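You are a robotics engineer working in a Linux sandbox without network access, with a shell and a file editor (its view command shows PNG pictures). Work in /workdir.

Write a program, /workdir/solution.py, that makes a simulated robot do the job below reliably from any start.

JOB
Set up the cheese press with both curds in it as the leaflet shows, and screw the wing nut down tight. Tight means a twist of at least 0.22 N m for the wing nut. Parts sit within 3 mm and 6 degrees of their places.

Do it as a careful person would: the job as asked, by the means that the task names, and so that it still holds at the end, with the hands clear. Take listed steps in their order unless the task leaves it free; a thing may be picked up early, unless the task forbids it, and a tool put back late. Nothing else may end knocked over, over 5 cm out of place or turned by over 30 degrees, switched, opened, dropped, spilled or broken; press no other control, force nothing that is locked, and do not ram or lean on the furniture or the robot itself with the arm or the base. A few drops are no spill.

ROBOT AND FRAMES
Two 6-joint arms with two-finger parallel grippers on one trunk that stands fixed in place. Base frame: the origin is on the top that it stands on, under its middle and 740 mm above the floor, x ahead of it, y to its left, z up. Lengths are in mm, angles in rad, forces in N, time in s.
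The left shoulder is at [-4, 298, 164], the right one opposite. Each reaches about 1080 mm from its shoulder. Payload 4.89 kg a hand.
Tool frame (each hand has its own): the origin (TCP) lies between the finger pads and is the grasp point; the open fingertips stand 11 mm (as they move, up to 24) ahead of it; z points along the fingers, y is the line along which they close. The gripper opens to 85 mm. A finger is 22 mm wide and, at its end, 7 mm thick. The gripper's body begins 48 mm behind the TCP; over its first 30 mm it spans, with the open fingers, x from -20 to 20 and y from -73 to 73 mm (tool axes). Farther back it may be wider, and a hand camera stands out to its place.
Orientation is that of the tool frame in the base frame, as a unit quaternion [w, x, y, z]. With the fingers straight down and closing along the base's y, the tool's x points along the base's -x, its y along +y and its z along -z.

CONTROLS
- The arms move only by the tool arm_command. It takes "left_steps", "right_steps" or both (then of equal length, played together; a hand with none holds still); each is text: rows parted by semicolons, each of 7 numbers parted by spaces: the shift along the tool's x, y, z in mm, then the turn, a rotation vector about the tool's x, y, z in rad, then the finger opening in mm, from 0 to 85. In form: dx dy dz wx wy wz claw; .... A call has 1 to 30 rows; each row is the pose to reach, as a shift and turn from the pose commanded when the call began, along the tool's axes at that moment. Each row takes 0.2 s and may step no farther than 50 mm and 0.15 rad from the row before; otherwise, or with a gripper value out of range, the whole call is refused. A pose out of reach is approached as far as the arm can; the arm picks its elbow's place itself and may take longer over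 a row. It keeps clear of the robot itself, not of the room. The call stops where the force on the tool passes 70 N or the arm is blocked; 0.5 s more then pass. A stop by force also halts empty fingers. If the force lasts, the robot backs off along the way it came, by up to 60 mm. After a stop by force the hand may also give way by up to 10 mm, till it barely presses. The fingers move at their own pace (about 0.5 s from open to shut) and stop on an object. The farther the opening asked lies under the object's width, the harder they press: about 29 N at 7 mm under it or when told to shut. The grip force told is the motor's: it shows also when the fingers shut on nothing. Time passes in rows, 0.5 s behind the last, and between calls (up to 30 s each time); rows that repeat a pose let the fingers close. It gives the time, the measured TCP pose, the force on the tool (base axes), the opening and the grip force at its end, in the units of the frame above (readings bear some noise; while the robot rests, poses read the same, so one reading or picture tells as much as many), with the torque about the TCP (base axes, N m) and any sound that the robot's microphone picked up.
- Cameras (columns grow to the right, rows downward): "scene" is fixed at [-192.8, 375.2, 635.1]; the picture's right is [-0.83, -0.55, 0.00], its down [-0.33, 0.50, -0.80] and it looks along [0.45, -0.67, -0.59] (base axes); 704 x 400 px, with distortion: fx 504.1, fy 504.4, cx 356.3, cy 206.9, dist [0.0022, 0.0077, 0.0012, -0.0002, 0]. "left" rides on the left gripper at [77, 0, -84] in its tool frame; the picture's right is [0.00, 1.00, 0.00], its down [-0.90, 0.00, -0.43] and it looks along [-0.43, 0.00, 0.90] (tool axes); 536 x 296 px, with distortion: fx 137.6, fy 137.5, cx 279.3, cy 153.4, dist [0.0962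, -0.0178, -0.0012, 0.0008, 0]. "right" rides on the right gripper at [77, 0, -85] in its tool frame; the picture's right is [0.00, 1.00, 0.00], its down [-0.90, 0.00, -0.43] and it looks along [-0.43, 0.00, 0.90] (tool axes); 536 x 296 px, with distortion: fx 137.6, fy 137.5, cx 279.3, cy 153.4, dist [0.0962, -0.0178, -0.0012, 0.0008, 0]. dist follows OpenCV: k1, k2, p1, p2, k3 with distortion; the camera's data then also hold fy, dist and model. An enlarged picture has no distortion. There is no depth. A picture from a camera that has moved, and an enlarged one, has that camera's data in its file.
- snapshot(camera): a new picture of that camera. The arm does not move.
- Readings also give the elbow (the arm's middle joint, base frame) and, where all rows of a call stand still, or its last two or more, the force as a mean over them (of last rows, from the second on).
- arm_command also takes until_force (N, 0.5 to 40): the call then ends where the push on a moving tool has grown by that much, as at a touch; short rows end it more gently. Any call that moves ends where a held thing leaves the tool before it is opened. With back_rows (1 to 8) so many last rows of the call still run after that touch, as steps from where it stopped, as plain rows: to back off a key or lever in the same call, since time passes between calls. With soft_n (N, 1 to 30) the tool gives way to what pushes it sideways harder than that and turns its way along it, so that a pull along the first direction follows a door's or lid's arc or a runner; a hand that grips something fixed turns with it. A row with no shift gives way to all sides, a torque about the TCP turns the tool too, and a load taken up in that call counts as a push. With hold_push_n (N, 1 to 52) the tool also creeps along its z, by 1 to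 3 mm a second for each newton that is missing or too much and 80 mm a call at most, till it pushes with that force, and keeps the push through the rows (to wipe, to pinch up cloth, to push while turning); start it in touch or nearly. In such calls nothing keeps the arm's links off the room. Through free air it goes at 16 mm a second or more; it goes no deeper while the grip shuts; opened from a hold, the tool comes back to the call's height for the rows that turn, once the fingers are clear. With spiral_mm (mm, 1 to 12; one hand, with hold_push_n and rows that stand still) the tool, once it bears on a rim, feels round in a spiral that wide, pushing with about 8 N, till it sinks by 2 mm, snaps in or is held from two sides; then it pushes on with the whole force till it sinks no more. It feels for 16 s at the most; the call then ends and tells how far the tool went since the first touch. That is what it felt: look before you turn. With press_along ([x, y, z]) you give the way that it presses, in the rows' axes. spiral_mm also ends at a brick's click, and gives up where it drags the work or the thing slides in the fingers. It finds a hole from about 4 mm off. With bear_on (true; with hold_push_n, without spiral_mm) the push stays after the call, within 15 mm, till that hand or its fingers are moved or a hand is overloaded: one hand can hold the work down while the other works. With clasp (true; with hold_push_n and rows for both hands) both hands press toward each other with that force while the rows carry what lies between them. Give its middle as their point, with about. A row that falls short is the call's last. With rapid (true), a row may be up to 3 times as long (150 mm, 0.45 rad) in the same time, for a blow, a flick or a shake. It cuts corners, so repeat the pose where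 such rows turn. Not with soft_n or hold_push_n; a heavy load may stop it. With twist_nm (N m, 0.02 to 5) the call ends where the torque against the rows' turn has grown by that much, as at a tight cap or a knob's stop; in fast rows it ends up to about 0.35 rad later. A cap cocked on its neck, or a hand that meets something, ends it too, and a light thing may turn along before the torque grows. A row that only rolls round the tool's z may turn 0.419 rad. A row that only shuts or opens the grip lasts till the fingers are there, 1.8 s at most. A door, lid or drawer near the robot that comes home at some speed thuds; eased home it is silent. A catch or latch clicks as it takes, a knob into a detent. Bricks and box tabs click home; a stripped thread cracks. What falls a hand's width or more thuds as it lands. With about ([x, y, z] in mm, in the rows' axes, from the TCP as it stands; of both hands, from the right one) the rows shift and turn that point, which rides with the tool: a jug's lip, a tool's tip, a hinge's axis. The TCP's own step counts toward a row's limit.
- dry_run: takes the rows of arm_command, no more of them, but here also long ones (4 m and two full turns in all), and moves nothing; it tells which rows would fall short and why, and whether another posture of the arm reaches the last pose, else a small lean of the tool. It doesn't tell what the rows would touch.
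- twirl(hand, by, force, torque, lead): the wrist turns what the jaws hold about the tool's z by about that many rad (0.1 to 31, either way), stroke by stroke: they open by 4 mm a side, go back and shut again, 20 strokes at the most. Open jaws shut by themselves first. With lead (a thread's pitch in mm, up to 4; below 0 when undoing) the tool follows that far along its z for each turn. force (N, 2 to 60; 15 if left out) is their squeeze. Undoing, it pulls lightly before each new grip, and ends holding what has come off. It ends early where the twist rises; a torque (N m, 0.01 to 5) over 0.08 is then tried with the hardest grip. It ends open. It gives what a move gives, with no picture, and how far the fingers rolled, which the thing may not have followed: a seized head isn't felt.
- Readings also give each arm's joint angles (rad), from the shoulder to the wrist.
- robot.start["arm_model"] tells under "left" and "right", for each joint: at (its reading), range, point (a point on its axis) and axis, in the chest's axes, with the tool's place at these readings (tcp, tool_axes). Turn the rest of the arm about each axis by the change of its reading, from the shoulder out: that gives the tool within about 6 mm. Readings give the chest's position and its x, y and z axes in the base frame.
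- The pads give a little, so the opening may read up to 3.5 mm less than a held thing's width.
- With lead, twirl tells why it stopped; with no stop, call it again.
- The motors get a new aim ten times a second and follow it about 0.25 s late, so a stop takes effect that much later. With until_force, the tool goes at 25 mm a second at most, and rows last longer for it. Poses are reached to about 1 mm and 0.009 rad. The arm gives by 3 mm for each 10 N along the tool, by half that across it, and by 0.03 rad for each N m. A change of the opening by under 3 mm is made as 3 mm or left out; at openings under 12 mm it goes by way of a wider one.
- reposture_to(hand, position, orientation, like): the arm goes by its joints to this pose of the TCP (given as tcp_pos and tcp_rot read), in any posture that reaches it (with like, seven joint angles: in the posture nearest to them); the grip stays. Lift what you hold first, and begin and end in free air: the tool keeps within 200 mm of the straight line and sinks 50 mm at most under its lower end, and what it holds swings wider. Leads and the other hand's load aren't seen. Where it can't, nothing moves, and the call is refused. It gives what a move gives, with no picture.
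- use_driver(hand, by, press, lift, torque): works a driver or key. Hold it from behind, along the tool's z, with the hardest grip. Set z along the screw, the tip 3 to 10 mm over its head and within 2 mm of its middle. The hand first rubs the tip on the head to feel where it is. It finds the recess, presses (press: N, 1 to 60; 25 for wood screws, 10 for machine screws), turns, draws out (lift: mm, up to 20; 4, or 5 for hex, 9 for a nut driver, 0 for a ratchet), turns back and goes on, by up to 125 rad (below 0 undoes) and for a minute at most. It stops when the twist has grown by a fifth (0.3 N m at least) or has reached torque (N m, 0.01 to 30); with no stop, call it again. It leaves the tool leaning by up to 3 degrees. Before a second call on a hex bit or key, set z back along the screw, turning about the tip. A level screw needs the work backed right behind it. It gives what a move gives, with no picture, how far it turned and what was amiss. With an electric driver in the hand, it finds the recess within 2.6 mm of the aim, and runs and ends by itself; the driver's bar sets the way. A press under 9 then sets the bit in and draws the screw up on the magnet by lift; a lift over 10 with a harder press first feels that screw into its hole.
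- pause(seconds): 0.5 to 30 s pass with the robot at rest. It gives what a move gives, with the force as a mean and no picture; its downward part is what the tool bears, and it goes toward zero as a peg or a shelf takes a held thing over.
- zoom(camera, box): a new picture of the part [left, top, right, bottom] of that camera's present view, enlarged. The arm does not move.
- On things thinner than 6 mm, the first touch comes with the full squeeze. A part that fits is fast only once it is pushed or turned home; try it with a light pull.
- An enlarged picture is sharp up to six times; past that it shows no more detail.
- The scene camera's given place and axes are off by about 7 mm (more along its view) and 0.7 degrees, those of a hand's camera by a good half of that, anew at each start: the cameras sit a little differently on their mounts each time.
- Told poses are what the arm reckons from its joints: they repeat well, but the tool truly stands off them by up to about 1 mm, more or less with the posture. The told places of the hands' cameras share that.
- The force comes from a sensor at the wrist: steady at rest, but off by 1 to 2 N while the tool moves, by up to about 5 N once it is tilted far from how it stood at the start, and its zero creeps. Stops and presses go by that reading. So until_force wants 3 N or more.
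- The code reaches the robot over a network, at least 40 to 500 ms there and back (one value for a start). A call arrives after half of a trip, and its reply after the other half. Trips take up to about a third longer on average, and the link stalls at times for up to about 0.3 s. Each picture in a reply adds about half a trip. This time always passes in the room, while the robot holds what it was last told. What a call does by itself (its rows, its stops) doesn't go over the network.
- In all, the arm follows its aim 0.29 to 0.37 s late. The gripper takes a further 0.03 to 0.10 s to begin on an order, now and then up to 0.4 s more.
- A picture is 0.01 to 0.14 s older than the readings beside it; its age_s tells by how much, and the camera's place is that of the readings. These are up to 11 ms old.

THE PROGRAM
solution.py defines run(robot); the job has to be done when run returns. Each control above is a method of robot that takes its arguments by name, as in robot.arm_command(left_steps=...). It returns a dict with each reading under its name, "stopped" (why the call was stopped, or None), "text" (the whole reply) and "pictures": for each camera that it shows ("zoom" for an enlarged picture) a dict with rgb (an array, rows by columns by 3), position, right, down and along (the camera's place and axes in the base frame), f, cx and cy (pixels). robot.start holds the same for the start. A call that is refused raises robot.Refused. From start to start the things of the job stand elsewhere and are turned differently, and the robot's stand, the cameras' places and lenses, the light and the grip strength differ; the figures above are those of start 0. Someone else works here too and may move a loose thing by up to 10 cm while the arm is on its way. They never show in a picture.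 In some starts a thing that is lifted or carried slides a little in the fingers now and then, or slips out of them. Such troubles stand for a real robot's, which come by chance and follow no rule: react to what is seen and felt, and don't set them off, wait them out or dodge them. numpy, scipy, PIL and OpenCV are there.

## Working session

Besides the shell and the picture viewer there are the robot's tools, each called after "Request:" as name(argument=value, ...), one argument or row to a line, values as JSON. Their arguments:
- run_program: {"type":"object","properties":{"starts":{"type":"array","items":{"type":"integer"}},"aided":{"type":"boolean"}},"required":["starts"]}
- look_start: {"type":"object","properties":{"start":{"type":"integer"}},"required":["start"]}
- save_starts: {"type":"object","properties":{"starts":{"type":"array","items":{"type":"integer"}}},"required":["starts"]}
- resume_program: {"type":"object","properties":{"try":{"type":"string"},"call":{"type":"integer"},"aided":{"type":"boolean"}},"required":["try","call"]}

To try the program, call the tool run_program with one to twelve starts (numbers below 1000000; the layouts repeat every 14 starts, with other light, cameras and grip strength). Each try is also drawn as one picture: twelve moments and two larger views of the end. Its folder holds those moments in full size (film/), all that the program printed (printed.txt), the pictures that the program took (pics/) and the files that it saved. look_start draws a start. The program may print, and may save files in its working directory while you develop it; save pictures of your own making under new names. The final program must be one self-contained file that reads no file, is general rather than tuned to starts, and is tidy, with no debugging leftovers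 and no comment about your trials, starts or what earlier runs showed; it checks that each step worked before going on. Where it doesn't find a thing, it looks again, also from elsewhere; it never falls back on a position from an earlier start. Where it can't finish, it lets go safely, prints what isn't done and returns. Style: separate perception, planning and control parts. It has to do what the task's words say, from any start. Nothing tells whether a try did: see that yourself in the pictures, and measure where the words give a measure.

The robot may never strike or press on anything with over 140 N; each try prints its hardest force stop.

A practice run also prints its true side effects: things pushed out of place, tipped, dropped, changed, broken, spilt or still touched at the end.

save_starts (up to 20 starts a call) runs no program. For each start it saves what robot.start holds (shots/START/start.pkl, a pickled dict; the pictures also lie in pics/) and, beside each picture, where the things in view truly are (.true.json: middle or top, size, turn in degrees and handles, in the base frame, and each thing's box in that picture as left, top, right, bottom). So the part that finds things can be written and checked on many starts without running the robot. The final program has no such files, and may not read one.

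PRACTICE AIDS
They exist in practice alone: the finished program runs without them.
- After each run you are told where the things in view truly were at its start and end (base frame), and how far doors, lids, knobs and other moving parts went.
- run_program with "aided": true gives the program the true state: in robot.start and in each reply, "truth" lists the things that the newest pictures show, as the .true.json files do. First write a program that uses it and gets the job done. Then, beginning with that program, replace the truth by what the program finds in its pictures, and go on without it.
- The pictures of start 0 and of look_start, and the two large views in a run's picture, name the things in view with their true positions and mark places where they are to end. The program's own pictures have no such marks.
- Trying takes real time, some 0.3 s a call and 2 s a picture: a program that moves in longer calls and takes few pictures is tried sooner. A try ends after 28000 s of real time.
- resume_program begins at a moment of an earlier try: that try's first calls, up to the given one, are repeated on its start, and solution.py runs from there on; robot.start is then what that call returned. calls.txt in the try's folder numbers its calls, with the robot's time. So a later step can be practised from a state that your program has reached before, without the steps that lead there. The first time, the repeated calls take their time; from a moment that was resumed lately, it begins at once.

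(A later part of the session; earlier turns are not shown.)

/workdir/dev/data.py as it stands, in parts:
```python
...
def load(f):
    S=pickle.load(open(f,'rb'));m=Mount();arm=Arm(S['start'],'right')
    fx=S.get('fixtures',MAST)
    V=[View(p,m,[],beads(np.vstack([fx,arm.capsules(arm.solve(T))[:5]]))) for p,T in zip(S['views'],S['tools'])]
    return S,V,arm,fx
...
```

Request:
run_program(
  starts=[42,45,46,47,48,49,50,52,53,54,55,57],
  aided=true,
)

```text
start 42: the program ran to its end; ended at 1322 s after 638 calls; force stops 0; side effects: none; picture: runs/026_start42/film.png
truly, at the start (base frame, mm): press base middle [389.0, -191.0, 90.0], turned -82.0 degrees; whey pan middle [248.0, -187.0, 8.0], turned 84.0 degrees; cheese mould middle [420.0, 93.0, 31.0], turned -56.0 degrees; curd middle [269.0, -15.0, 21.0], turned 11.0 degrees; follower middle [161.0, -344.0, 27.0], turned 130.0 degrees; curd middle [553.0, 82.0, 21.0], turned 159.0 degrees; follower middle [326.0, -357.0, 27.0], turned -87.0 degrees; crossbar middle [279.0, -443.0, 8.0], turned 18.0 degrees; spring middle [229.0, -328.0, 15.0], turned -24.0 degrees; washer middle [457.0, -353.0, 22.0], turned -89.0 degrees; wing nut middle [141.0, -262.0, 11.0], turned -98.0 degrees; cheese pressing frame leaflet middle [606.0, -251.0, 133.0], turned -89.0 degrees; curd slate middle [398.0, -7.0, 4.0], turned -90.0 degrees; airlock middle [423.0, 215.0, 43.0], turned -90.0 degrees; airlock middle [368.0, 215.0, 43.0], turned -90.0 degrees; peg block middle [431.0, -353.0, 13.0], turned 1.0 degrees
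truly, at the end (base frame, mm): press base middle [389.0, -191.0, 90.0], turned -82.0 degrees; whey pan middle [388.0, -191.0, 32.0], turned 98.0 degrees; cheese mould middle [380.0, -139.0, 59.0], turned -34.0 degrees; follower middle [394.0, -242.0, 100.0], turned -27.0 degrees; cheese mould middle [394.0, -242.0, 59.0], turned -162.0 degrees; curd middle [393.0, -240.0, 52.0], turned -151.0 degrees; follower middle [379.0, -139.0, 99.0], turned 72.0 degrees; crossbar middle [388.0, -191.0, 124.0], turned 98.0 degrees; spring middle [389.0, -190.0, 147.0], turned -45.0 degrees; washer middle [389.0, -191.0, 164.0], turned -51.0 degrees; wing nut middle [389.0, -191.0, 177.0], turned -137.0 degrees; curd slate middle [398.0, -7.0, 4.0], turned -90.0 degrees; cheese pressing frame leaflet middle [606.0, -251.0, 133.0], turned -89.0 degrees; peg block middle [431.0, -353.0, 13.0], turned 1.0 degrees; airlock middle [423.0, 215.0, 43.0], turned -90.0 degrees; airlock middle [368.0, 215.0, 43.0], turned -90.0 degrees
[#132] no grip False [0.53 0.32 0.69] 57.60 0.10
Trouble: the curd is not where it was.
[#134] trouble
[#178] no grip False [0.14 0.65 0.97] 57.60 0.10
Trouble: the curd is not where it was.
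[#180] trouble
[#254] no grip False [-0.02  0.33  0.66] 57.60 0.00
Trouble: the curd is not where it was.
[#256] trouble
[#457] aside [ 260. -220.    0.]
   #472 t=948 arm_command STOP stopped in row 5 (right hand): the held thing left the tool; the commanded pose is now the measured one
Trouble: the part slipped out of the fingers.
[#472] trouble
   #600 t=1273 arm_command STOP stopped in row 6 (right hand): the torque grew by the amount asked; the commanded pose is now the measured one
[#637] tight 0.30 [ 389.08 -191.14  165.46]
The press is set up and the wing nut is tight.

start 45: the program ran to its end; ended at 1001 s after 461 calls; force stops 0; side effects: none; picture: runs/026_start45/film.png
truly, at the start (base frame, mm): press base middle [340.0, -196.0, 90.0], turned -96.0 degrees; whey pan middle [142.0, -195.0, 8.0], turned 13.0 degrees; cheese mould middle [133.0, -48.0, 31.0], turned 24.0 degrees; curd middle [339.0, 80.0, 25.0], turned -91.0 degrees; follower middle [186.0, -378.0, 27.0], turned 155.0 degrees; cheese mould middle [239.0, 106.0, 31.0], turned 41.0 degrees; curd middle [462.0, -5.0, 29.0], turned 152.0 degrees; follower middle [307.0, -373.0, 27.0], turned -178.0 degrees; crossbar middle [403.0, -451.0, 8.0], turned 9.0 degrees; spring middle [479.0, -143.0, 15.0], turned 25.0 degrees; washer middle [463.0, -367.0, 22.0], turned -78.0 degrees; wing nut middle [449.0, -271.0, 11.0], turned -4.0 degrees; cheese pressing frame leaflet middle [612.0, -237.0, 133.0], turned -90.0 degrees; airlock middle [423.0, 215.0, 43.0], turned -90.0 degrees; curd slate middle [394.0, 12.0, 4.0], turned -97.0 degrees; peg block middle [438.0, -372.0, 13.0], turned 12.0 degrees
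truly, at the end (base frame, mm): press base middle [340.0, -196.0, 90.0], turned -97.0 degrees; whey pan middle [340.0, -196.0, 32.0], turned 82.0 degrees; cheese mould middle [347.0, -145.0, 59.0], turned -162.0 degrees; curd middle [330.0, -249.0, 52.0], turned 123.0 degrees; follower middle [332.0, -248.0, 100.0], turned 57.0 degrees; cheese mould middle [332.0, -248.0, 59.0], turned -67.0 degrees; curd middle [348.0, -147.0, 51.0], turned -172.0 degrees; follower middle [346.0, -145.0, 99.0], turned -50.0 degrees; crossbar middle [339.0, -195.0, 124.0], turned 83.0 degrees; spring middle [338.0, -196.0, 147.0], turned 63.0 degrees; washer middle [339.0, -196.0, 164.0], turned -57.0 degrees; wing nut middle [340.0, -195.0, 177.0], turned 39.0 degrees; cheese pressing frame leaflet middle [612.0, -237.0, 133.0], turned -90.0 degrees; peg block middle [438.0, -372.0, 13.0], turned 12.0 degrees; curd slate middle [394.0, 12.0, 4.0], turned -97.0 degrees
[#43] aside wing nut False True
[#53] aside [240. -20.   0.]
[#127] slid [ 0.31 -0.12 10.05] [ 0.05  3.06 -0.02]
   #168 t=368 arm_command STOP stopped in row 2 (right hand): the held thing left the tool; the commanded pose is now the measured one
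   #410 t=927 arm_command STOP stopped in row 21 (right hand): the torque grew by the amount asked; the commanded pose is now the measured one
   #422 t=947 arm_command STOP stopped in row 3 (right hand): the torque grew by the amount asked; the commanded pose is now the measured one
[#460] tight 0.32 [ 339.17 -195.44  166.06]
The press is set up and the wing nut is tight.

start 46: the program ran to its end; ended at 1069 s after 466 calls; force stops 0; side effects: none; picture: runs/026_start46/film.png
truly, at the start (base frame, mm): press base middle [399.0, -382.0, 90.0], turned -86.0 degrees; whey pan middle [235.0, -421.0, 8.0], turned -89.0 degrees; cheese mould middle [120.0, -281.0, 31.0], turned -58.0 degrees; curd middle [247.0, -201.0, 21.0], turned -117.0 degrees; follower middle [193.0, -566.0, 27.0], turned -95.0 degrees; cheese mould middle [334.0, -92.0, 31.0], turned -92.0 degrees; curd middle [445.0, -105.0, 21.0], turned 88.0 degrees; follower middle [317.0, -565.0, 27.0], turned 11.0 degrees; crossbar middle [367.0, -665.0, 8.0], turned -11.0 degrees; spring middle [398.0, -606.0, 15.0], turned 41.0 degrees; washer middle [448.0, -561.0, 22.0], turned -96.0 degrees; peg block middle [422.0, -558.0, 13.0], turned -6.0 degrees; airlock middle [368.0, 15.0, 43.0], turned -90.0 degrees; airlock middle [423.0, 15.0, 43.0], turned -90.0 degrees; airlock middle [313.0, 15.0, 43.0], turned -90.0 degrees; cheese pressing frame leaflet middle [612.0, -437.0, 133.0], turned -90.0 degrees
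truly, at the end (base frame, mm): press base middle [399.0, -382.0, 90.0], turned -86.0 degrees; whey pan middle [400.0, -381.0, 32.0], turned 94.0 degrees; cheese mould middle [404.0, -432.0, 59.0], turned 112.0 degrees; curd middle [397.0, -329.0, 52.0], turned -70.0 degrees; follower middle [403.0, -432.0, 99.0], turned -137.0 degrees; cheese mould middle [396.0, -328.0, 59.0], turned -73.0 degrees; curd middle [403.0, -432.0, 51.0], turned 4.0 degrees; follower middle [397.0, -328.0, 99.0], turned 0.0 degrees; crossbar middle [399.0, -381.0, 124.0], turned -87.0 degrees; spring middle [399.0, -382.0, 147.0], turned 116.0 degrees; washer middle [399.0, -382.0, 164.0], turned -97.0 degrees; wing nut middle [399.0, -382.0, 177.0], turned -25.0 degrees; peg block middle [422.0, -558.0, 13.0], turned -6.0 degrees; cheese pressing frame leaflet middle [612.0, -437.0, 133.0], turned -90.0 degrees; curd slate middle [398.0, -207.0, 4.0], turned -90.0 degrees
[#53] aside [180. -80.   0.]
[#328] aside [ 240. -200.    0.]
   #429 t=1010 arm_command STOP stopped in row 25 (right hand): the torque grew by the amount asked; the commanded pose is now the measured one
   #434 t=1022 arm_command STOP stopped in row 3 (right hand): the torque grew by the amount asked; the commanded pose is now the measured one
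[#465] tight 0.37 [ 399.56 -381.74  164.65]
The press is set up and the wing nut is tight.

start 47: the program ran to its end; ended at 980 s after 489 calls; force stops 0; side effects: none; picture: runs/026_start47/film.png
truly, at the start (base frame, mm): press base middle [396.0, -180.0, 90.0], turned -101.0 degrees; whey pan middle [180.0, -189.0, 8.0], turned 161.0 degrees; curd middle [445.0, 111.0, 21.0], turned 100.0 degrees; follower middle [270.0, -346.0, 27.0], turned 1.0 degrees; curd middle [366.0, 8.0, 29.0], turned 5.0 degrees; follower middle [182.0, -347.0, 27.0], turned -8.0 degrees; crossbar middle [329.0, -432.0, 8.0], turned -5.0 degrees; spring middle [350.0, -327.0, 15.0], turned 135.0 degrees; washer middle [460.0, -366.0, 22.0], turned -109.0 degrees; wing nut middle [208.0, -471.0, 11.0], turned -31.0 degrees; airlock middle [423.0, 215.0, 43.0], turned -90.0 degrees; airlock middle [368.0, 215.0, 43.0], turned -90.0 degrees; curd slate middle [398.0, -7.0, 4.0], turned -90.0 degrees; cider flagons leaflet middle [612.0, 385.0, 133.0], turned -90.0 degrees; airlock stand middle [368.0, 215.0, 15.0], turned -90.0 degrees; airlock middle [313.0, 215.0, 43.0], turned -90.0 degrees
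truly, at the end (base frame, mm): press base middle [397.0, -181.0, 90.0], turned -101.0 degrees; whey pan middle [397.0, -181.0, 32.0], turned -102.0 degrees; cheese mould middle [408.0, -130.0, 59.0], turned -17.0 degrees; curd middle [386.0, -234.0, 51.0], turned -44.0 degrees; follower middle [408.0, -130.0, 99.0], turned 34.0 degrees; cheese mould middle [386.0, -233.0, 58.0], turned 16.0 degrees; curd middle [408.0, -131.0, 51.0], turned 7.0 degrees; follower middle [385.0, -233.0, 99.0], turned 176.0 degrees; crossbar middle [397.0, -181.0, 124.0], turned 78.0 degrees; spring middle [398.0, -181.0, 147.0], turned 124.0 degrees; washer middle [397.0, -181.0, 164.0], turned -78.0 degrees; wing nut middle [397.0, -181.0, 177.0], turned -40.0 degrees; cheese pressing frame leaflet middle [606.0, -222.0, 133.0], turned -90.0 degrees; curd slate middle [398.0, -7.0, 4.0], turned -90.0 degrees; peg block middle [436.0, -357.0, 13.0], turned -19.0 degrees; airlock middle [423.0, 215.0, 43.0], turned -90.0 degrees
[#315] aside [ 260. -220.    0.]
   #423 t=896 arm_command STOP stopped in row 3 (right hand): the torque grew by the amount asked; the commanded pose is now the measured one
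[#488] tight 0.44 [ 397.33 -181.25  166.12]
The press is set up and the wing nut is tight.

start 48: the program ran to its end; ended at 1100 s after 480 calls; force stops 0; side effects: none; picture: runs/026_start48/film.png
truly, at the start (base frame, mm): press base middle [391.0, -192.0, 90.0], turned -92.0 degrees; whey pan middle [262.0, -296.0, 8.0], turned 97.0 degrees; cheese mould middle [261.0, -123.0, 31.0], turned -119.0 degrees; curd middle [520.0, 46.0, 21.0], turned -150.0 degrees; follower middle [8.0, -302.0, 27.0], turned 16.0 degrees; cheese mould middle [208.0, 21.0, 31.0], turned 26.0 degrees; curd middle [319.0, 80.0, 21.0], turned -89.0 degrees; follower middle [139.0, -271.0, 27.0], turned 46.0 degrees; crossbar middle [421.0, -438.0, 8.0], turned 171.0 degrees; spring middle [484.0, -88.0, 15.0], turned -115.0 degrees; washer middle [453.0, -361.0, 22.0], turned -88.0 degrees; wing nut middle [273.0, -454.0, 11.0], turned -50.0 degrees; cheese pressing frame leaflet middle [615.0, -247.0, 133.0], turned -90.0 degrees; airlock middle [423.0, 215.0, 43.0], turned -90.0 degrees; cider flagons leaflet middle [612.0, 385.0, 133.0], turned -90.0 degrees; airlock middle [368.0, 215.0, 43.0], turned -90.0 degrees
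truly, at the end (base frame, mm): press base middle [393.0, -193.0, 90.0], turned -94.0 degrees; whey pan middle [394.0, -194.0, 32.0], turned 86.0 degrees; cheese mould middle [398.0, -142.0, 59.0], turned -94.0 degrees; curd middle [399.0, -142.0, 51.0], turned -169.0 degrees; follower middle [390.0, -246.0, 99.0], turned 132.0 degrees; cheese mould middle [391.0, -246.0, 59.0], turned -98.0 degrees; curd middle [392.0, -248.0, 52.0], turned 161.0 degrees; follower middle [399.0, -142.0, 99.0], turned -4.0 degrees; crossbar middle [394.0, -193.0, 124.0], turned -95.0 degrees; spring middle [394.0, -193.0, 147.0], turned -139.0 degrees; washer middle [394.0, -193.0, 164.0], turned -68.0 degrees; wing nut middle [393.0, -193.0, 177.0], turned 17.0 degrees; cheese pressing frame leaflet middle [615.0, -247.0, 133.0], turned -90.0 degrees; curd slate middle [398.0, -7.0, 4.0], turned -90.0 degrees; peg block middle [427.0, -362.0, 13.0], turned 2.0 degrees; airlock middle [423.0, 215.0, 43.0], turned -90.0 degrees
[#43] aside spring False True
[#53] aside [440. 100.   0.]
[#333] aside [ 340. -460.    0.]
   #448 t=1053 arm_command STOP stopped in row 10 (right hand): the torque grew by the amount asked; the commanded pose is now the measured one
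[#479] tight 0.38 [ 393.58 -193.05  165.49]
The press is set up and the wing nut is tight.

start 49: the program ran to its end; ended at 1263 s after 572 calls; force stops 0; side effects: none; picture: runs/026_start49/film.png
truly, at the start (base frame, mm): press base middle [368.0, -287.0, 90.0], turned -90.0 degrees; whey pan middle [234.0, -287.0, 8.0], turned 101.0 degrees; cheese mould middle [82.0, -273.0, 31.0], turned 3.0 degrees; curd middle [265.0, -122.0, 21.0], turned 94.0 degrees; follower middle [162.0, -490.0, 27.0], turned -62.0 degrees; cheese mould middle [290.0, -9.0, 31.0], turned -112.0 degrees; curd middle [451.0, 21.0, 21.0], turned -157.0 degrees; follower middle [258.0, -442.0, 27.0], turned 87.0 degrees; crossbar middle [373.0, -557.0, 8.0], turned -1.0 degrees; spring middle [459.0, -182.0, 15.0], turned -112.0 degrees; washer middle [388.0, -464.0, 22.0], turned -71.0 degrees; wing nut middle [235.0, -559.0, 11.0], turned -124.0 degrees; airlock middle [423.0, 115.0, 43.0], turned -90.0 degrees; airlock middle [368.0, 115.0, 43.0], turned -90.0 degrees; curd slate middle [398.0, -107.0, 4.0], turned -90.0 degrees; cheese pressing frame leaflet middle [606.0, -303.0, 133.0], turned -90.0 degrees
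truly, at the end (base frame, mm): press base middle [366.0, -285.0, 90.0], turned -92.0 degrees; whey pan middle [366.0, -284.0, 32.0], turned 88.0 degrees; cheese mould middle [364.0, -336.0, 59.0], turned -28.0 degrees; follower middle [364.0, -336.0, 99.0], turned -154.0 degrees; cheese mould middle [369.0, -231.0, 58.0], turned -115.0 degrees; curd middle [363.0, -336.0, 51.0], turned 66.0 degrees; follower middle [369.0, -231.0, 99.0], turned 131.0 degrees; crossbar middle [365.0, -284.0, 124.0], turned -93.0 degrees; spring middle [366.0, -284.0, 147.0], turned -116.0 degrees; washer middle [367.0, -285.0, 164.0], turned -56.0 degrees; wing nut middle [366.0, -285.0, 177.0], turned -46.0 degrees; cheese pressing frame leaflet middle [606.0, -303.0, 133.0], turned -90.0 degrees; curd slate middle [398.0, -107.0, 4.0], turned -90.0 degrees; peg block middle [364.0, -472.0, 13.0], turned 19.0 degrees; airlock middle [423.0, 115.0, 43.0], turned -90.0 degrees; airlock middle [368.0, 115.0, 43.0], turned -90.0 degrees
[#136] aside [ 160. -160.    0.]
Trouble: the cheese mould did not go home.
[#143] trouble
[#389] aside [ 240. -200.    0.]
   #496 t=1153 arm_command STOP stopped in row 3 (right hand): the torque grew by the amount asked; the commanded pose is now the measured one
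[#571] tight 0.30 [ 365.56 -284.52  166.24]
The press is set up and the wing nut is tight.

start 50: the program ran to its end; ended at 1349 s after 595 calls; force stops 0; side effects: none; picture: runs/026_start50/film.png
truly, at the start (base frame, mm): press base middle [402.0, -209.0, 90.0], turned -84.0 degrees; whey pan middle [136.0, -180.0, 8.0], turned -10.0 degrees; cheese mould middle [103.0, 34.0, 31.0], turned -14.0 degrees; curd middle [362.0, 97.0, 21.0], turned -103.0 degrees; follower middle [169.0, -304.0, 27.0], turned -88.0 degrees; cheese mould middle [248.0, -12.0, 31.0], turned 22.0 degrees; curd middle [275.0, 106.0, 21.0], turned -6.0 degrees; follower middle [259.0, -352.0, 27.0], turned 54.0 degrees; crossbar middle [392.0, -448.0, 8.0], turned -160.0 degrees; spring middle [449.0, -56.0, 23.0], turned 68.0 degrees; washer middle [439.0, -365.0, 22.0], turned -92.0 degrees; wing nut middle [195.0, -475.0, 11.0], turned -12.0 degrees; cheese pressing frame leaflet middle [605.0, -252.0, 133.0], turned -89.0 degrees; airlock middle [423.0, 215.0, 43.0], turned -90.0 degrees; airlock middle [368.0, 215.0, 43.0], turned -90.0 degrees; cider flagons leaflet middle [612.0, 385.0, 133.0], turned -90.0 degrees
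truly, at the end (base frame, mm): press base middle [402.0, -209.0, 90.0], turned -84.0 degrees; curd middle [394.0, -154.0, 52.0], turned -86.0 degrees; crossbar middle [402.0, -208.0, 125.0], turned -83.0 degrees; spring middle [402.0, -208.0, 148.0], turned 74.0 degrees; washer middle [402.0, -209.0, 165.0], turned -50.0 degrees
   #152 t=361 arm_command STOP stopped in row 2 (right hand): the held thing left the tool; the commanded pose is now the measured one
   #209 t=489 arm_command STOP stopped in row 16 (right hand): the held thing left the tool; the commanded pose is now the measured one
Trouble: the part slipped out of the fingers.
[#209] trouble
[#353] aside [ 280. -260.    0.]
   #354 t=817 arm_command STOP stopped in row 12 (right hand): the held thing left the tool; the commanded pose is now the measured one
Trouble: the part slipped out of the fingers.
[#354] trouble
Trouble: the wing nut was not found.
[#403] trouble
Trouble: the wing nut was not found.
[#451] trouble
Trouble: the wing nut was not found.
[#499] trouble
Trouble: the wing nut was not found.
[#547] trouble
Trouble: the wing nut was not found.
[#595] trouble
Stopped: too many attempts went wrong. Not done: putting the wing nut on, tightening the wing nut.

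start 52: the program ran to its end; ended at 1150 s after 505 calls; force stops 0; side effects: none; picture: runs/026_start52/film.png
truly, at the start (base frame, mm): press base middle [411.0, -253.0, 90.0], turned -102.0 degrees; whey pan middle [245.0, -231.0, 8.0], turned -99.0 degrees; cheese mould middle [130.0, 14.0, 31.0], turned 164.0 degrees; curd middle [238.0, -82.0, 21.0], turned -178.0 degrees; follower middle [135.0, -257.0, 27.0], turned -28.0 degrees; cheese mould middle [309.0, 73.0, 31.0], turned -27.0 degrees; curd middle [574.0, -2.0, 21.0], turned -53.0 degrees; follower middle [189.0, -409.0, 27.0], turned 131.0 degrees; crossbar middle [354.0, -516.0, 8.0], turned -2.0 degrees; spring middle [321.0, -469.0, 9.0], turned 156.0 degrees; washer middle [393.0, -423.0, 22.0], turned -92.0 degrees; wing nut middle [152.0, -514.0, 11.0], turned 144.0 degrees; curd slate middle [398.0, -57.0, 4.0], turned -90.0 degrees; airlock middle [368.0, 165.0, 43.0], turned -90.0 degrees; airlock middle [423.0, 165.0, 43.0], turned -90.0 degrees; airlock middle [313.0, 165.0, 43.0], turned -90.0 degrees
truly, at the end (base frame, mm): press base middle [374.0, -231.0, 90.0], turned -105.0 degrees; whey pan middle [374.0, -232.0, 32.0], turned -105.0 degrees; cheese mould middle [360.0, -282.0, 58.0], turned 90.0 degrees; curd middle [387.0, -181.0, 52.0], turned -180.0 degrees; follower middle [387.0, -181.0, 99.0], turned 3.0 degrees; cheese mould middle [387.0, -181.0, 59.0], turned -28.0 degrees; curd middle [358.0, -281.0, 51.0], turned 5.0 degrees; follower middle [359.0, -282.0, 99.0], turned 11.0 degrees; crossbar middle [373.0, -232.0, 124.0], turned 75.0 degrees; spring middle [374.0, -231.0, 147.0], turned -141.0 degrees; washer middle [374.0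, -232.0, 164.0], turned -79.0 degrees; wing nut middle [374.0, -231.0, 177.0], turned 169.0 degrees; peg block middle [367.0, -422.0, 13.0], turned -2.0 degrees; cheese pressing frame leaflet middle [612.0, -287.0, 133.0], turned -90.0 degrees; curd slate middle [398.0, -57.0, 4.0], turned -90.0 degrees
Trouble: the rod is not where it was.
[#33] trouble
[#290] slid [1.8  0.19 4.39] [-0.12 -3.39  0.01]
[#354] aside [ 240. -200.    0.]
   #458 t=1086 arm_command STOP stopped in row 2 (right hand): the torque grew by the amount asked; the commanded pose is now the measured one
[#504] tight 0.32 [ 373.56 -231.52  166.12]
The press is set up and the wing nut is tight.

start 53: the program ran to its end; ended at 985 s after 424 calls; force stops 0; side effects: none; picture: runs/026_start53/film.png
truly, at the start (base frame, mm): press base middle [412.0, -184.0, 90.0], turned -86.0 degrees; whey pan middle [121.0, -120.0, 8.0], turned -4.0 degrees; cheese mould middle [210.0, 130.0, 31.0], turned 47.0 degrees; curd middle [272.0, 25.0, 21.0], turned 179.0 degrees; follower middle [171.0, -251.0, 27.0], turned 47.0 degrees; cheese mould middle [348.0, 107.0, 31.0], turned -87.0 degrees; curd middle [433.0, 86.0, 21.0], turned -108.0 degrees; follower middle [239.0, -367.0, 27.0], turned 118.0 degrees; crossbar middle [345.0, -449.0, 8.0], turned 4.0 degrees; spring middle [311.0, -322.0, 15.0], turned 35.0 degrees; washer middle [468.0, -352.0, 22.0], turned -101.0 degrees; wing nut middle [256.0, -261.0, 11.0], turned -117.0 degrees; cheese pressing frame leaflet middle [612.0, -254.0, 133.0], turned -91.0 degrees; peg block middle [442.0, -348.0, 13.0], turned -11.0 degrees; airlock middle [423.0, 215.0, 43.0], turned -90.0 degrees; cider flagons leaflet middle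 [612.0, 385.0, 133.0], turned -90.0 degrees
truly, at the end (base frame, mm): press base middle [411.0, -184.0, 90.0], turned -86.0 degrees; whey pan middle [411.0, -183.0, 32.0], turned 93.0 degrees; cheese mould middle [414.0, -236.0, 59.0], turned -76.0 degrees; follower middle [409.0, -130.0, 100.0], turned 79.0 degrees; cheese mould middle [408.0, -131.0, 59.0], turned -143.0 degrees; curd middle [413.0, -238.0, 52.0], turned 151.0 degrees; follower middle [413.0, -237.0, 100.0], turned 17.0 degrees; crossbar middle [412.0, -184.0, 124.0], turned 92.0 degrees; spring middle [412.0, -184.0, 147.0], turned 48.0 degrees; washer middle [412.0, -183.0, 164.0], turned -92.0 degrees; wing nut middle [411.0, -184.0, 177.0], turned -114.0 degrees; cheese pressing frame leaflet middle [612.0, -254.0, 133.0], turned -91.0 degrees; peg block middle [442.0, -348.0, 13.0], turned -11.0 degrees; curd slate middle [398.0, -7.0, 4.0], turned -90.0 degrees
   #397 t=942 arm_command STOP stopped in row 4 (right hand): the torque grew by the amount asked; the commanded pose is now the measured one
[#423] tight 0.30 [ 410.52 -184.02  165.55]
The press is set up and the wing nut is tight.

start 54: the program ran to its end; ended at 1135 s after 503 calls; force stops 0; side effects: none; picture: runs/026_start54/film.png
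truly, at the start (base frame, mm): press base middle [368.0, -187.0, 90.0], turned -90.0 degrees; whey pan middle [192.0, -157.0, 8.0], turned -162.0 degrees; cheese mould middle [251.0, 86.0, 31.0], turned 126.0 degrees; curd middle [462.0, 0.0, 29.0], turned -178.0 degrees; follower middle [224.0, -337.0, 27.0], turned 0.0 degrees; cheese mould middle [361.0, 132.0, 31.0], turned -84.0 degrees; curd middle [141.0, 136.0, 21.0], turned 74.0 degrees; crossbar middle [398.0, -451.0, 8.0], turned 3.0 degrees; spring middle [464.0, -125.0, 15.0], turned 37.0 degrees; washer middle [444.0, -362.0, 22.0], turned -78.0 degrees; wing nut middle [278.0, -458.0, 11.0], turned -48.0 degrees; cheese pressing frame leaflet middle [609.0, -238.0, 133.0], turned -89.0 degrees; airlock middle [423.0, 215.0, 43.0], turned -90.0 degrees; cider flagons leaflet middle [612.0, 385.0, 133.0], turned -90.0 degrees; curd slate middle [412.0, -3.0, 4.0], turned -95.0 degrees; peg block middle [418.0, -367.0, 13.0], turned 12.0 degrees
truly, at the end (base frame, mm): press base middle [369.0, -187.0, 90.0], turned -90.0 degrees; whey pan middle [370.0, -187.0, 32.0], turned -90.0 degrees; cheese mould middle [371.0, -135.0, 59.0], turned 130.0 degrees; curd middle [371.0, -136.0, 52.0], turned -132.0 degrees; follower middle [371.0, -135.0, 99.0], turned -1.0 degrees; cheese mould middle [370.0, -240.0, 59.0], turned 127.0 degrees; curd middle [371.0, -241.0, 52.0], turned -103.0 degrees; follower middle [369.0, -241.0, 100.0], turned -91.0 degrees; crossbar middle [370.0, -188.0, 124.0], turned 89.0 degrees; spring middle [370.0, -188.0, 147.0], turned 63.0 degrees; washer middle [369.0, -187.0, 164.0], turned -73.0 degrees; wing nut middle [369.0, -187.0, 177.0], turned 63.0 degrees; cheese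 pressing frame leaflet middle [609.0, -238.0, 133.0], turned -89.0 degrees; peg block middle [418.0, -367.0, 13.0], turned 12.0 degrees; curd slate middle [412.0, -3.0, 4.0], turned -95.0 degrees
[#43] aside spring False True
[#53] aside [260. -20.   0.]
   #171 t=382 arm_command STOP stopped in row 9 (right hand): the held thing left the tool; the commanded pose is now the measured one
Trouble: the part slipped out of the fingers.
[#171] trouble
[#368] aside [ 340. -480.    0.]
   #468 t=1080 arm_command STOP stopped in row 25 (right hand): the torque grew by the amount asked; the commanded pose is now the measured one
   #476 t=1096 arm_command STOP stopped in row 3 (right hand): the torque grew by the amount asked; the commanded pose is now the measured one
[#502] tight 0.32 [ 369.77 -187.43  165.78]
The press is set up and the wing nut is tight.

start 55: the program ran to its end; ended at 1159 s after 551 calls; force stops 0; side effects: none; picture: runs/026_start55/film.png
truly, at the start (base frame, mm): press base middle [432.0, -172.0, 90.0], turned 84.0 degrees; whey pan middle [107.0, -166.0, 8.0], turned 174.0 degrees; cheese mould middle [318.0, 131.0, 31.0], turned -67.0 degrees; curd middle [418.0, 6.0, 29.0], turned -177.0 degrees; follower middle [208.0, -29.0, 27.0], turned -38.0 degrees; cheese mould middle [287.0, -275.0, 31.0], turned 168.0 degrees; curd middle [543.0, 44.0, 21.0], turned 109.0 degrees; follower middle [293.0, -367.0, 27.0], turned -85.0 degrees; crossbar middle [226.0, -445.0, 8.0], turned -9.0 degrees; spring middle [391.0, -418.0, 15.0], turned -33.0 degrees; washer middle [467.0, -333.0, 22.0], turned -77.0 degrees; wing nut middle [474.0, -458.0, 11.0], turned -67.0 degrees; cheese pressing frame leaflet middle [612.0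, -237.0, 133.0], turned -90.0 degrees; peg block middle [442.0, -339.0, 13.0], turned 13.0 degrees; curd slate middle [398.0, -7.0, 4.0], turned -90.0 degrees; airlock middle [423.0, 215.0, 43.0], turned -90.0 degrees
truly, at the end (base frame, mm): press base middle [432.0, -172.0, 90.0], turned 84.0 degrees; whey pan middle [432.0, -173.0, 32.0], turned -96.0 degrees; cheese mould middle [426.0, -224.0, 58.0], turned -179.0 degrees; curd middle [441.0, -121.0, 52.0], turned -170.0 degrees; follower middle [439.0, -122.0, 99.0], turned 1.0 degrees; cheese mould middle [439.0, -121.0, 59.0], turned -108.0 degrees; curd middle [425.0, -222.0, 51.0], turned -170.0 degrees; follower middle [425.0, -224.0, 99.0], turned -31.0 degrees; crossbar middle [431.0, -173.0, 124.0], turned 83.0 degrees; spring middle [430.0, -173.0, 147.0], turned 61.0 degrees; washer middle [431.0, -173.0, 164.0], turned -27.0 degrees; wing nut middle [432.0, -172.0, 177.0], turned -6.0 degrees; cheese pressing frame leaflet middle [612.0, -237.0, 133.0], turned -90.0 degrees; curd slate middle [398.0, -7.0, 4.0], turned -90.0 degrees; peg block middle [442.0, -339.0, 13.0], turned 13.0 degrees; airlock middle [423.0, 215.0, 43.0], turned -90.0 degrees
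   #162 t=347 arm_command STOP stopped in row 2 (right hand): the held thing left the tool; the commanded pose is now the measured one
[#252] slid [-7.15  0.25  0.77] [ 0.02 -9.5   0.05]
[#278] aside [ 240. -180.    0.]
[#280] slid [ 7.47 -0.23 -0.57] [ 0.04 10.68  0.23]
Trouble: the crossbar did not go home.
[#284] trouble
   #489 t=1075 arm_command STOP stopped in row 17 (right hand): the torque grew by the amount asked; the commanded pose is now the measured one
[#550] tight 0.31 [ 431.49 -172.25  165.24]
The press is set up and the wing nut is tight.

start 57: the program ran to its end; ended at 937 s after 467 calls; force stops 0; side effects: none; picture: runs/026_start57/film.png
truly, at the start (base frame, mm): press base middle [392.0, -194.0, 90.0], turned 65.0 degrees; whey pan middle [236.0, -195.0, 8.0], turned -91.0 degrees; cheese mould middle [79.0, -113.0, 31.0], turned -143.0 degrees; curd middle [196.0, 92.0, 21.0], turned 166.0 degrees; follower middle [121.0, -269.0, 27.0], turned 126.0 degrees; cheese mould middle [335.0, 123.0, 31.0], turned 151.0 degrees; curd middle [454.0, 77.0, 25.0], turned 157.0 degrees; follower middle [226.0, -449.0, 27.0], turned 84.0 degrees; crossbar middle [375.0, -444.0, 8.0], turned 164.0 degrees; spring middle [240.0, -329.0, 15.0], turned -162.0 degrees; washer middle [455.0, -365.0, 22.0], turned -89.0 degrees; wing nut middle [239.0, -375.0, 11.0], turned -7.0 degrees; curd slate middle [407.0, 3.0, 4.0], turned -77.0 degrees; airlock middle [423.0, 215.0, 43.0], turned -90.0 degrees; cheese pressing frame leaflet middle [612.0, -225.0, 133.0], turned -89.0 degrees; airlock middle [368.0, 215.0, 43.0], turned -90.0 degrees
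truly, at the end (base frame, mm): press base middle [392.0, -195.0, 90.0], turned 64.0 degrees; whey pan middle [392.0, -195.0, 32.0], turned -117.0 degrees; cheese mould middle [369.0, -242.0, 59.0], turned 41.0 degrees; follower middle [416.0, -148.0, 100.0], turned 101.0 degrees; cheese mould middle [416.0, -149.0, 59.0], turned 126.0 degrees; curd middle [417.0, -150.0, 52.0], turned 85.0 degrees; follower middle [370.0, -242.0, 99.0], turned -62.0 degrees; crossbar middle [393.0, -195.0, 124.0], turned -115.0 degrees; spring middle [393.0, -195.0, 147.0], turned 174.0 degrees; washer middle [393.0, -195.0, 164.0], turned -39.0 degrees; wing nut middle [392.0, -195.0, 177.0], turned 33.0 degrees; cheese pressing frame leaflet middle [612.0, -225.0, 133.0], turned -89.0 degrees; curd slate middle [407.0, 3.0, 4.0], turned -77.0 degrees; peg block middle [429.0, -366.0, 13.0], turned 1.0 degrees; airlock middle [423.0, 215.0, 43.0], turned -90.0 degrees; airlock middle [368.0, 215.0, 43.0], turned -90.0 degrees
[#314] aside [ 240. -200.    0.]
   #413 t=870 arm_command STOP stopped in row 25 (right hand): the torque grew by the amount asked; the commanded pose is now the measured one
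[#466] tight 0.32 [ 391.17 -194.81  165.93]
The press is set up and the wing nut is tight.
```

```bash
cd /workdir && ls runs | tail -14 && cat solution.py && ls runs/026_start50 | grep -v '^v' | head -40 && grep -n -A14 '#35[0-4]\]' runs/026_start50/log.txt | cut -c1-260 | head -60
```

```text
024_start1
025_start10
026_start42
026_start45
026_start46
026_start47
026_start48
026_start49
026_start50
026_start52
026_start53
026_start54
026_start55
026_start57
import sys; sys.path.insert(0,'/workdir/dev')
from drv import whole
def run(robot): whole(robot)
calls.pkl
calls.txt
film
film.png
log.txt
pics
printed.txt
solution.py
state_031_stock.pkl
state_043_mount.pkl
state_070_built.pkl
state_094_built.pkl
state_119_built.pkl
state_145_built.pkl
state_172_built.pkl
state_197_built.pkl
state_209_trouble.pkl
state_238_stock.pkl
state_264_built.pkl
state_291_built.pkl
state_317_built.pkl
state_342_built.pkl
state_354_trouble.pkl
state_383_stock.pkl
state_403_stock.pkl
state_403_trouble.pkl
state_431_stock.pkl
state_451_stock.pkl
state_451_trouble.pkl
state_479_stock.pkl
state_499_stock.pkl
state_499_trouble.pkl
state_527_stock.pkl
state_547_stock.pkl
state_547_trouble.pkl
state_575_stock.pkl
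state_595_stock.pkl
state_595_trouble.pkl
152:[#351] load wing nut [ 0.27 -0.66  0.21] [-0.05  0.05  0.21] -0.24 0.58 0.59
153:[#353] load wing nut [ 0.01  0.   -0.07] [-0.04  0.16  0.15] -0.24 0.58 0.59
154:[#353] aside [ 280. -260.    0.]
155:[#354] trouble
156-   t=817 real=1103
157-[#383] find press 0.45@[402, -208, 90] 0.44@[402, -208, 90] 0.25@[405, -234, 90] 0.22@[397, -170, 90]
158-[#383] find slate 0.67@[403, -21, 3]
159-[#383] find peg block 0.61@[413, -363, 4]
160-[#383] find wing nut 0.19@[553, 271, 8] 0.19@[555, 299, 6] 0.18@[413, 318, 10] 0.07@[407, -207, 190]
161-[#383] stock [('press base', [402.0, -208.0, 90.0], 0), ('whey pan', [401.0, -207.0, 30.0], 0), ('cheese mould', [395.0, -154.0, 59.0], 0), ('cheese mould', [407.0, -259.0, 58.0], 0), ('curd', [394.0, -153.0, 53.0], 0), ('curd', [407.0, -259.0, 53.0], 0), 
162-   t=868 real=1161
163-[#403] find press 0.47@[401, -208, 90] 0.47@[401, -208, 90] 0.24@[397, -171, 90] 0.24@[404, -233, 91]
164-[#403] find slate 0.66@[403, -20, 3]
165-[#403] find peg block 0.63@[413, -363, 3]
166-[#403] find wing nut 0.21@[306, 321, 10] 0.19@[553, 271, 8] 0.18@[413, 318, 9] 0.05@[397, -208, 186]
167-[#403] stock [('press base', [401.0, -208.0, 90.0], 0), ('whey pan', [401.0, -207.0, 30.0], 0), ('cheese mould', [395.0, -154.0, 59.0], 0), ('cheese mould', [407.0, -259.0, 58.0], 0), ('curd', [393.0, -153.0, 53.0], 0), ('curd', [407.0, -259.0, 53.0], 0), 
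168-   t=914 real=1214
169-[#403] trouble
```

View /workdir/runs/026_start50/film.png

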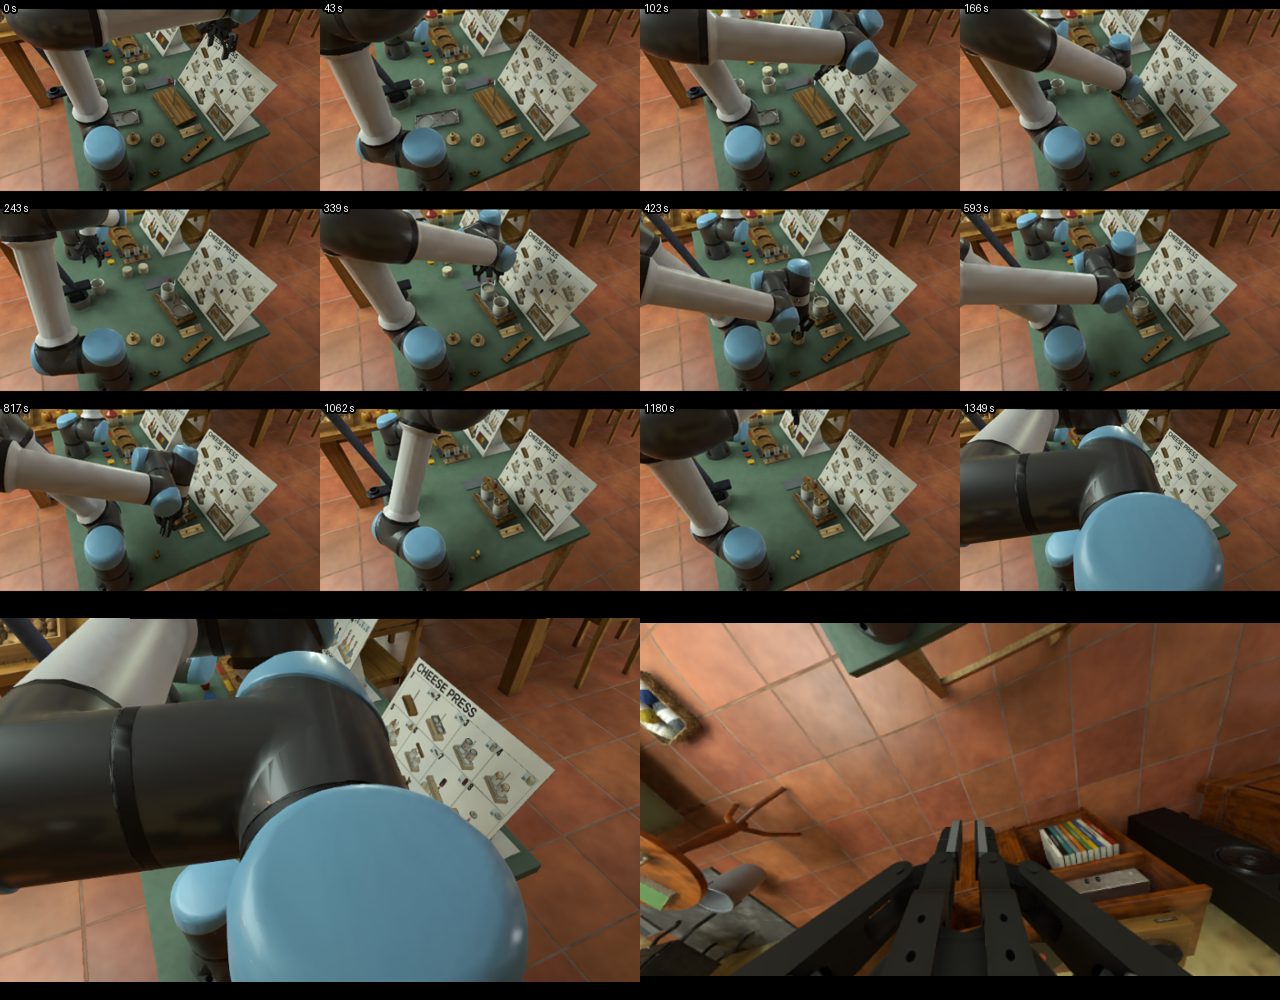

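```bash
cd /workdir && for d in runs/026_start*; do echo $d $(stat -c %y $d/state_0*_stock.pkl | head -1 | cut -c12-19) $(stat -c %y $d/log.txt | cut -c12-19) $(stat -c %y $d/film.png | cut -c12-19) $(grep real= $d/log.txt | tail -1); done; cat dev/rec.py dev/calls.py; ls runs/026_start50/pics | sed -n '150,175p'
```

```text
runs/026_start42 06:35:24 07:03:14 00:00:00 t=1045 real=1388
runs/026_start45 06:35:25 06:57:43 00:00:00 t=717 real=1017
runs/026_start46 06:35:05 06:57:58 00:00:00 t=791 real=1086
runs/026_start47 06:35:41 06:59:27 00:00:00 t=669 real=977
runs/026_start48 06:35:42 07:00:16 00:00:00 t=778 real=1090
runs/026_start49 06:35:39 07:04:20 00:00:00 t=906 real=1241
runs/026_start50 06:34:48 06:59:17 00:00:00 t=1348 real=1669
runs/026_start52 06:34:46 06:59:57 00:00:00 t=843 real=1136
runs/026_start53 06:34:41 06:57:00 00:00:00 t=703 real=965
runs/026_start54 06:35:43 07:00:37 00:00:00 t=857 real=1164
runs/026_start55 06:35:38 07:02:25 00:00:00 t=846 real=1210
runs/026_start57 06:35:09 06:56:22 00:00:00 t=664 real=954
"""dev-only recording wrapper"""
import pickle,numpy as np,time
class Rec:
    def __init__(s,robot,verbose=False):
        s.r=robot;s.start=robot.start;s.Refused=robot.Refused;s.n=0;s.width=85;s.truth={};s.t=robot.start.get('t',0);s.verbose=verbose
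        s.f=open('calls.pkl','wb');pickle.dump(('start',{},robot.start),s.f)
    def __getattr__(s,name):
        def call(**kw):
            r=getattr(s.r,name)(**kw);s.n+=1;s.last=r;s.t=r.get('t',s.t);s.width=r.get('right_grip_width',s.width)
            pickle.dump((name,kw,{k:(v if k!='pictures' else {c:{a:b for a,b in p.items() if a!='rgb'} for c,p in v.items()}) for k,v in r.items()}),s.f);s.f.flush()
            if r.get('stopped') and 'changed by as much' not in r['stopped']: print('   #%d t=%.0f %s STOP %s'%(s.n,s.t,name,r.get('stopped')))
            if s.verbose and 'right_tcp_pos' in r: print('   #%d'%s.n,name,{k:v for k,v in kw.items() if 'steps' not in k},r['right_tcp_pos'],'F',r['right_force'],'T',r['right_wrist_torque'],'w',r['right_grip_width'],r['right_grip_force'])
            return r
        return call
import pickle,sys,numpy as np
def load(d):
    f=open(d+'/calls.pkl','rb');out=[]
    while True:
        try: out.append(pickle.load(f))
        except EOFError: return out
if __name__=='__main__':
    C=load(sys.argv[1]);a,b=int(sys.argv[2]),int(sys.argv[3])
    for k,(n,kw,r) in list(enumerate(C))[a:b+1]:
        if 'right_tcp_pos' in r:
            rows=kw.get('right_steps','').split(';')
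            print(k,n[:5],'t%.1f'%r['t'],len(rows),'last',' '.join('%.3g'%float(v) for v in rows[-1].split()),{x:y for x,y in kw.items() if 'steps' not in x} or '',r['right_tcp_pos'],'F',r['right_force'],'T',r['right_wrist_torque'],'w',r['right_grip_width'],r['right_grip_force'],(r['stopped'] or '')[:int(sys.argv[4]) if len(sys.argv)>4 else 18])
218_zoom.png
220_zoom.json
220_zoom.png
228_zoom.json
228_zoom.png
230_zoom.json
230_zoom.png
233_zoom.json
233_zoom.png
236_zoom.json
236_zoom.png
240_zoom.json
240_zoom.png
242_zoom.json
242_zoom.png
247_zoom.json
247_zoom.png
249_zoom.json
249_zoom.png
251_zoom.json
251_zoom.png
253_zoom.json
253_zoom.png
255_zoom.json
255_zoom.png
257_zoom.json
```

```bash
cd /workdir/dev && python3 - <<'EOF'
import pickle
for run,name,a,b in (('026_start50','wing nut',350,400),('026_start42','wing nut',455,505),('026_start54','',168,200),('026_start50','',205,240)):
    C=pickle.load(open(f'../runs/{run}/calls.pkl','rb'))
    print(run,type(C),len(C))
    break
EOF
sed -n '352,357p' ../runs/026_start50/calls.txt | cut -c1-300; cat ../runs/026_start50/printed.txt | head -3; cat ../shots/0/pics/000_scene.true.json | head -c 900
```

```text
026_start50 <class 'tuple'> 3
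352 812.5 s arm_command
353 812.8 s zoom
354 816.8 s arm_command
355 819.2 s arm_command
356 823.6 s arm_command
357 823.9 s zoom
   #152 t=361 arm_command STOP stopped in row 2 (right hand): the held thing left the tool; the commanded pose is now the measured one
   #209 t=489 arm_command STOP stopped in row 16 (right hand): the held thing left the tool; the commanded pose is now the measured one
Trouble: the part slipped out of the fingers.
{"time_s": 0.0, "things": [{"name": "press base", "centre": [389.0, -191.0, 90.0], "size": [220.0, 110.0, 180.0], "yaw": -82.0, "tilt": 0, "foot_top_z": [0.0, 180.0], "box": [215, 148, 324, 268]}, {"name": "whey pan", "centre": [248.0, -187.0, 8.0], "size": [188.0, 84.0, 16.0], "yaw": 84.0, "tilt": 0, "foot_top_z": [0.0, 16.0], "box": [275, 216, 377, 293]}, {"name": "cheese mould", "centre": [420.0, 93.0, 31.0], "size": [65.0, 65.0, 62.0], "yaw": -56.0, "tilt": 0, "foot_top_z": [0.0, 62.0]}, {"name": "curd", "centre": [269.0, -15.0, 21.0], "size": [55.0, 55.0, 42.0], "yaw": 11.0, "tilt": 0, "foot_top_z": [0.0, 42.0], "box": [237, 279, 274, 319]}, {"name": "follower", "centre": [161.0, -344.0, 27.0], "size": [57.0, 57.0, 54.0], "yaw": 130.0, "tilt": 0, "foot_top_z": [0.0, 54.0], "box": [395, 205, 425, 236]}, {"name": "cheese mould", "centre": [152.0, 32.0, 31.0], "size": [65.0, 65.0, 62.0
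```

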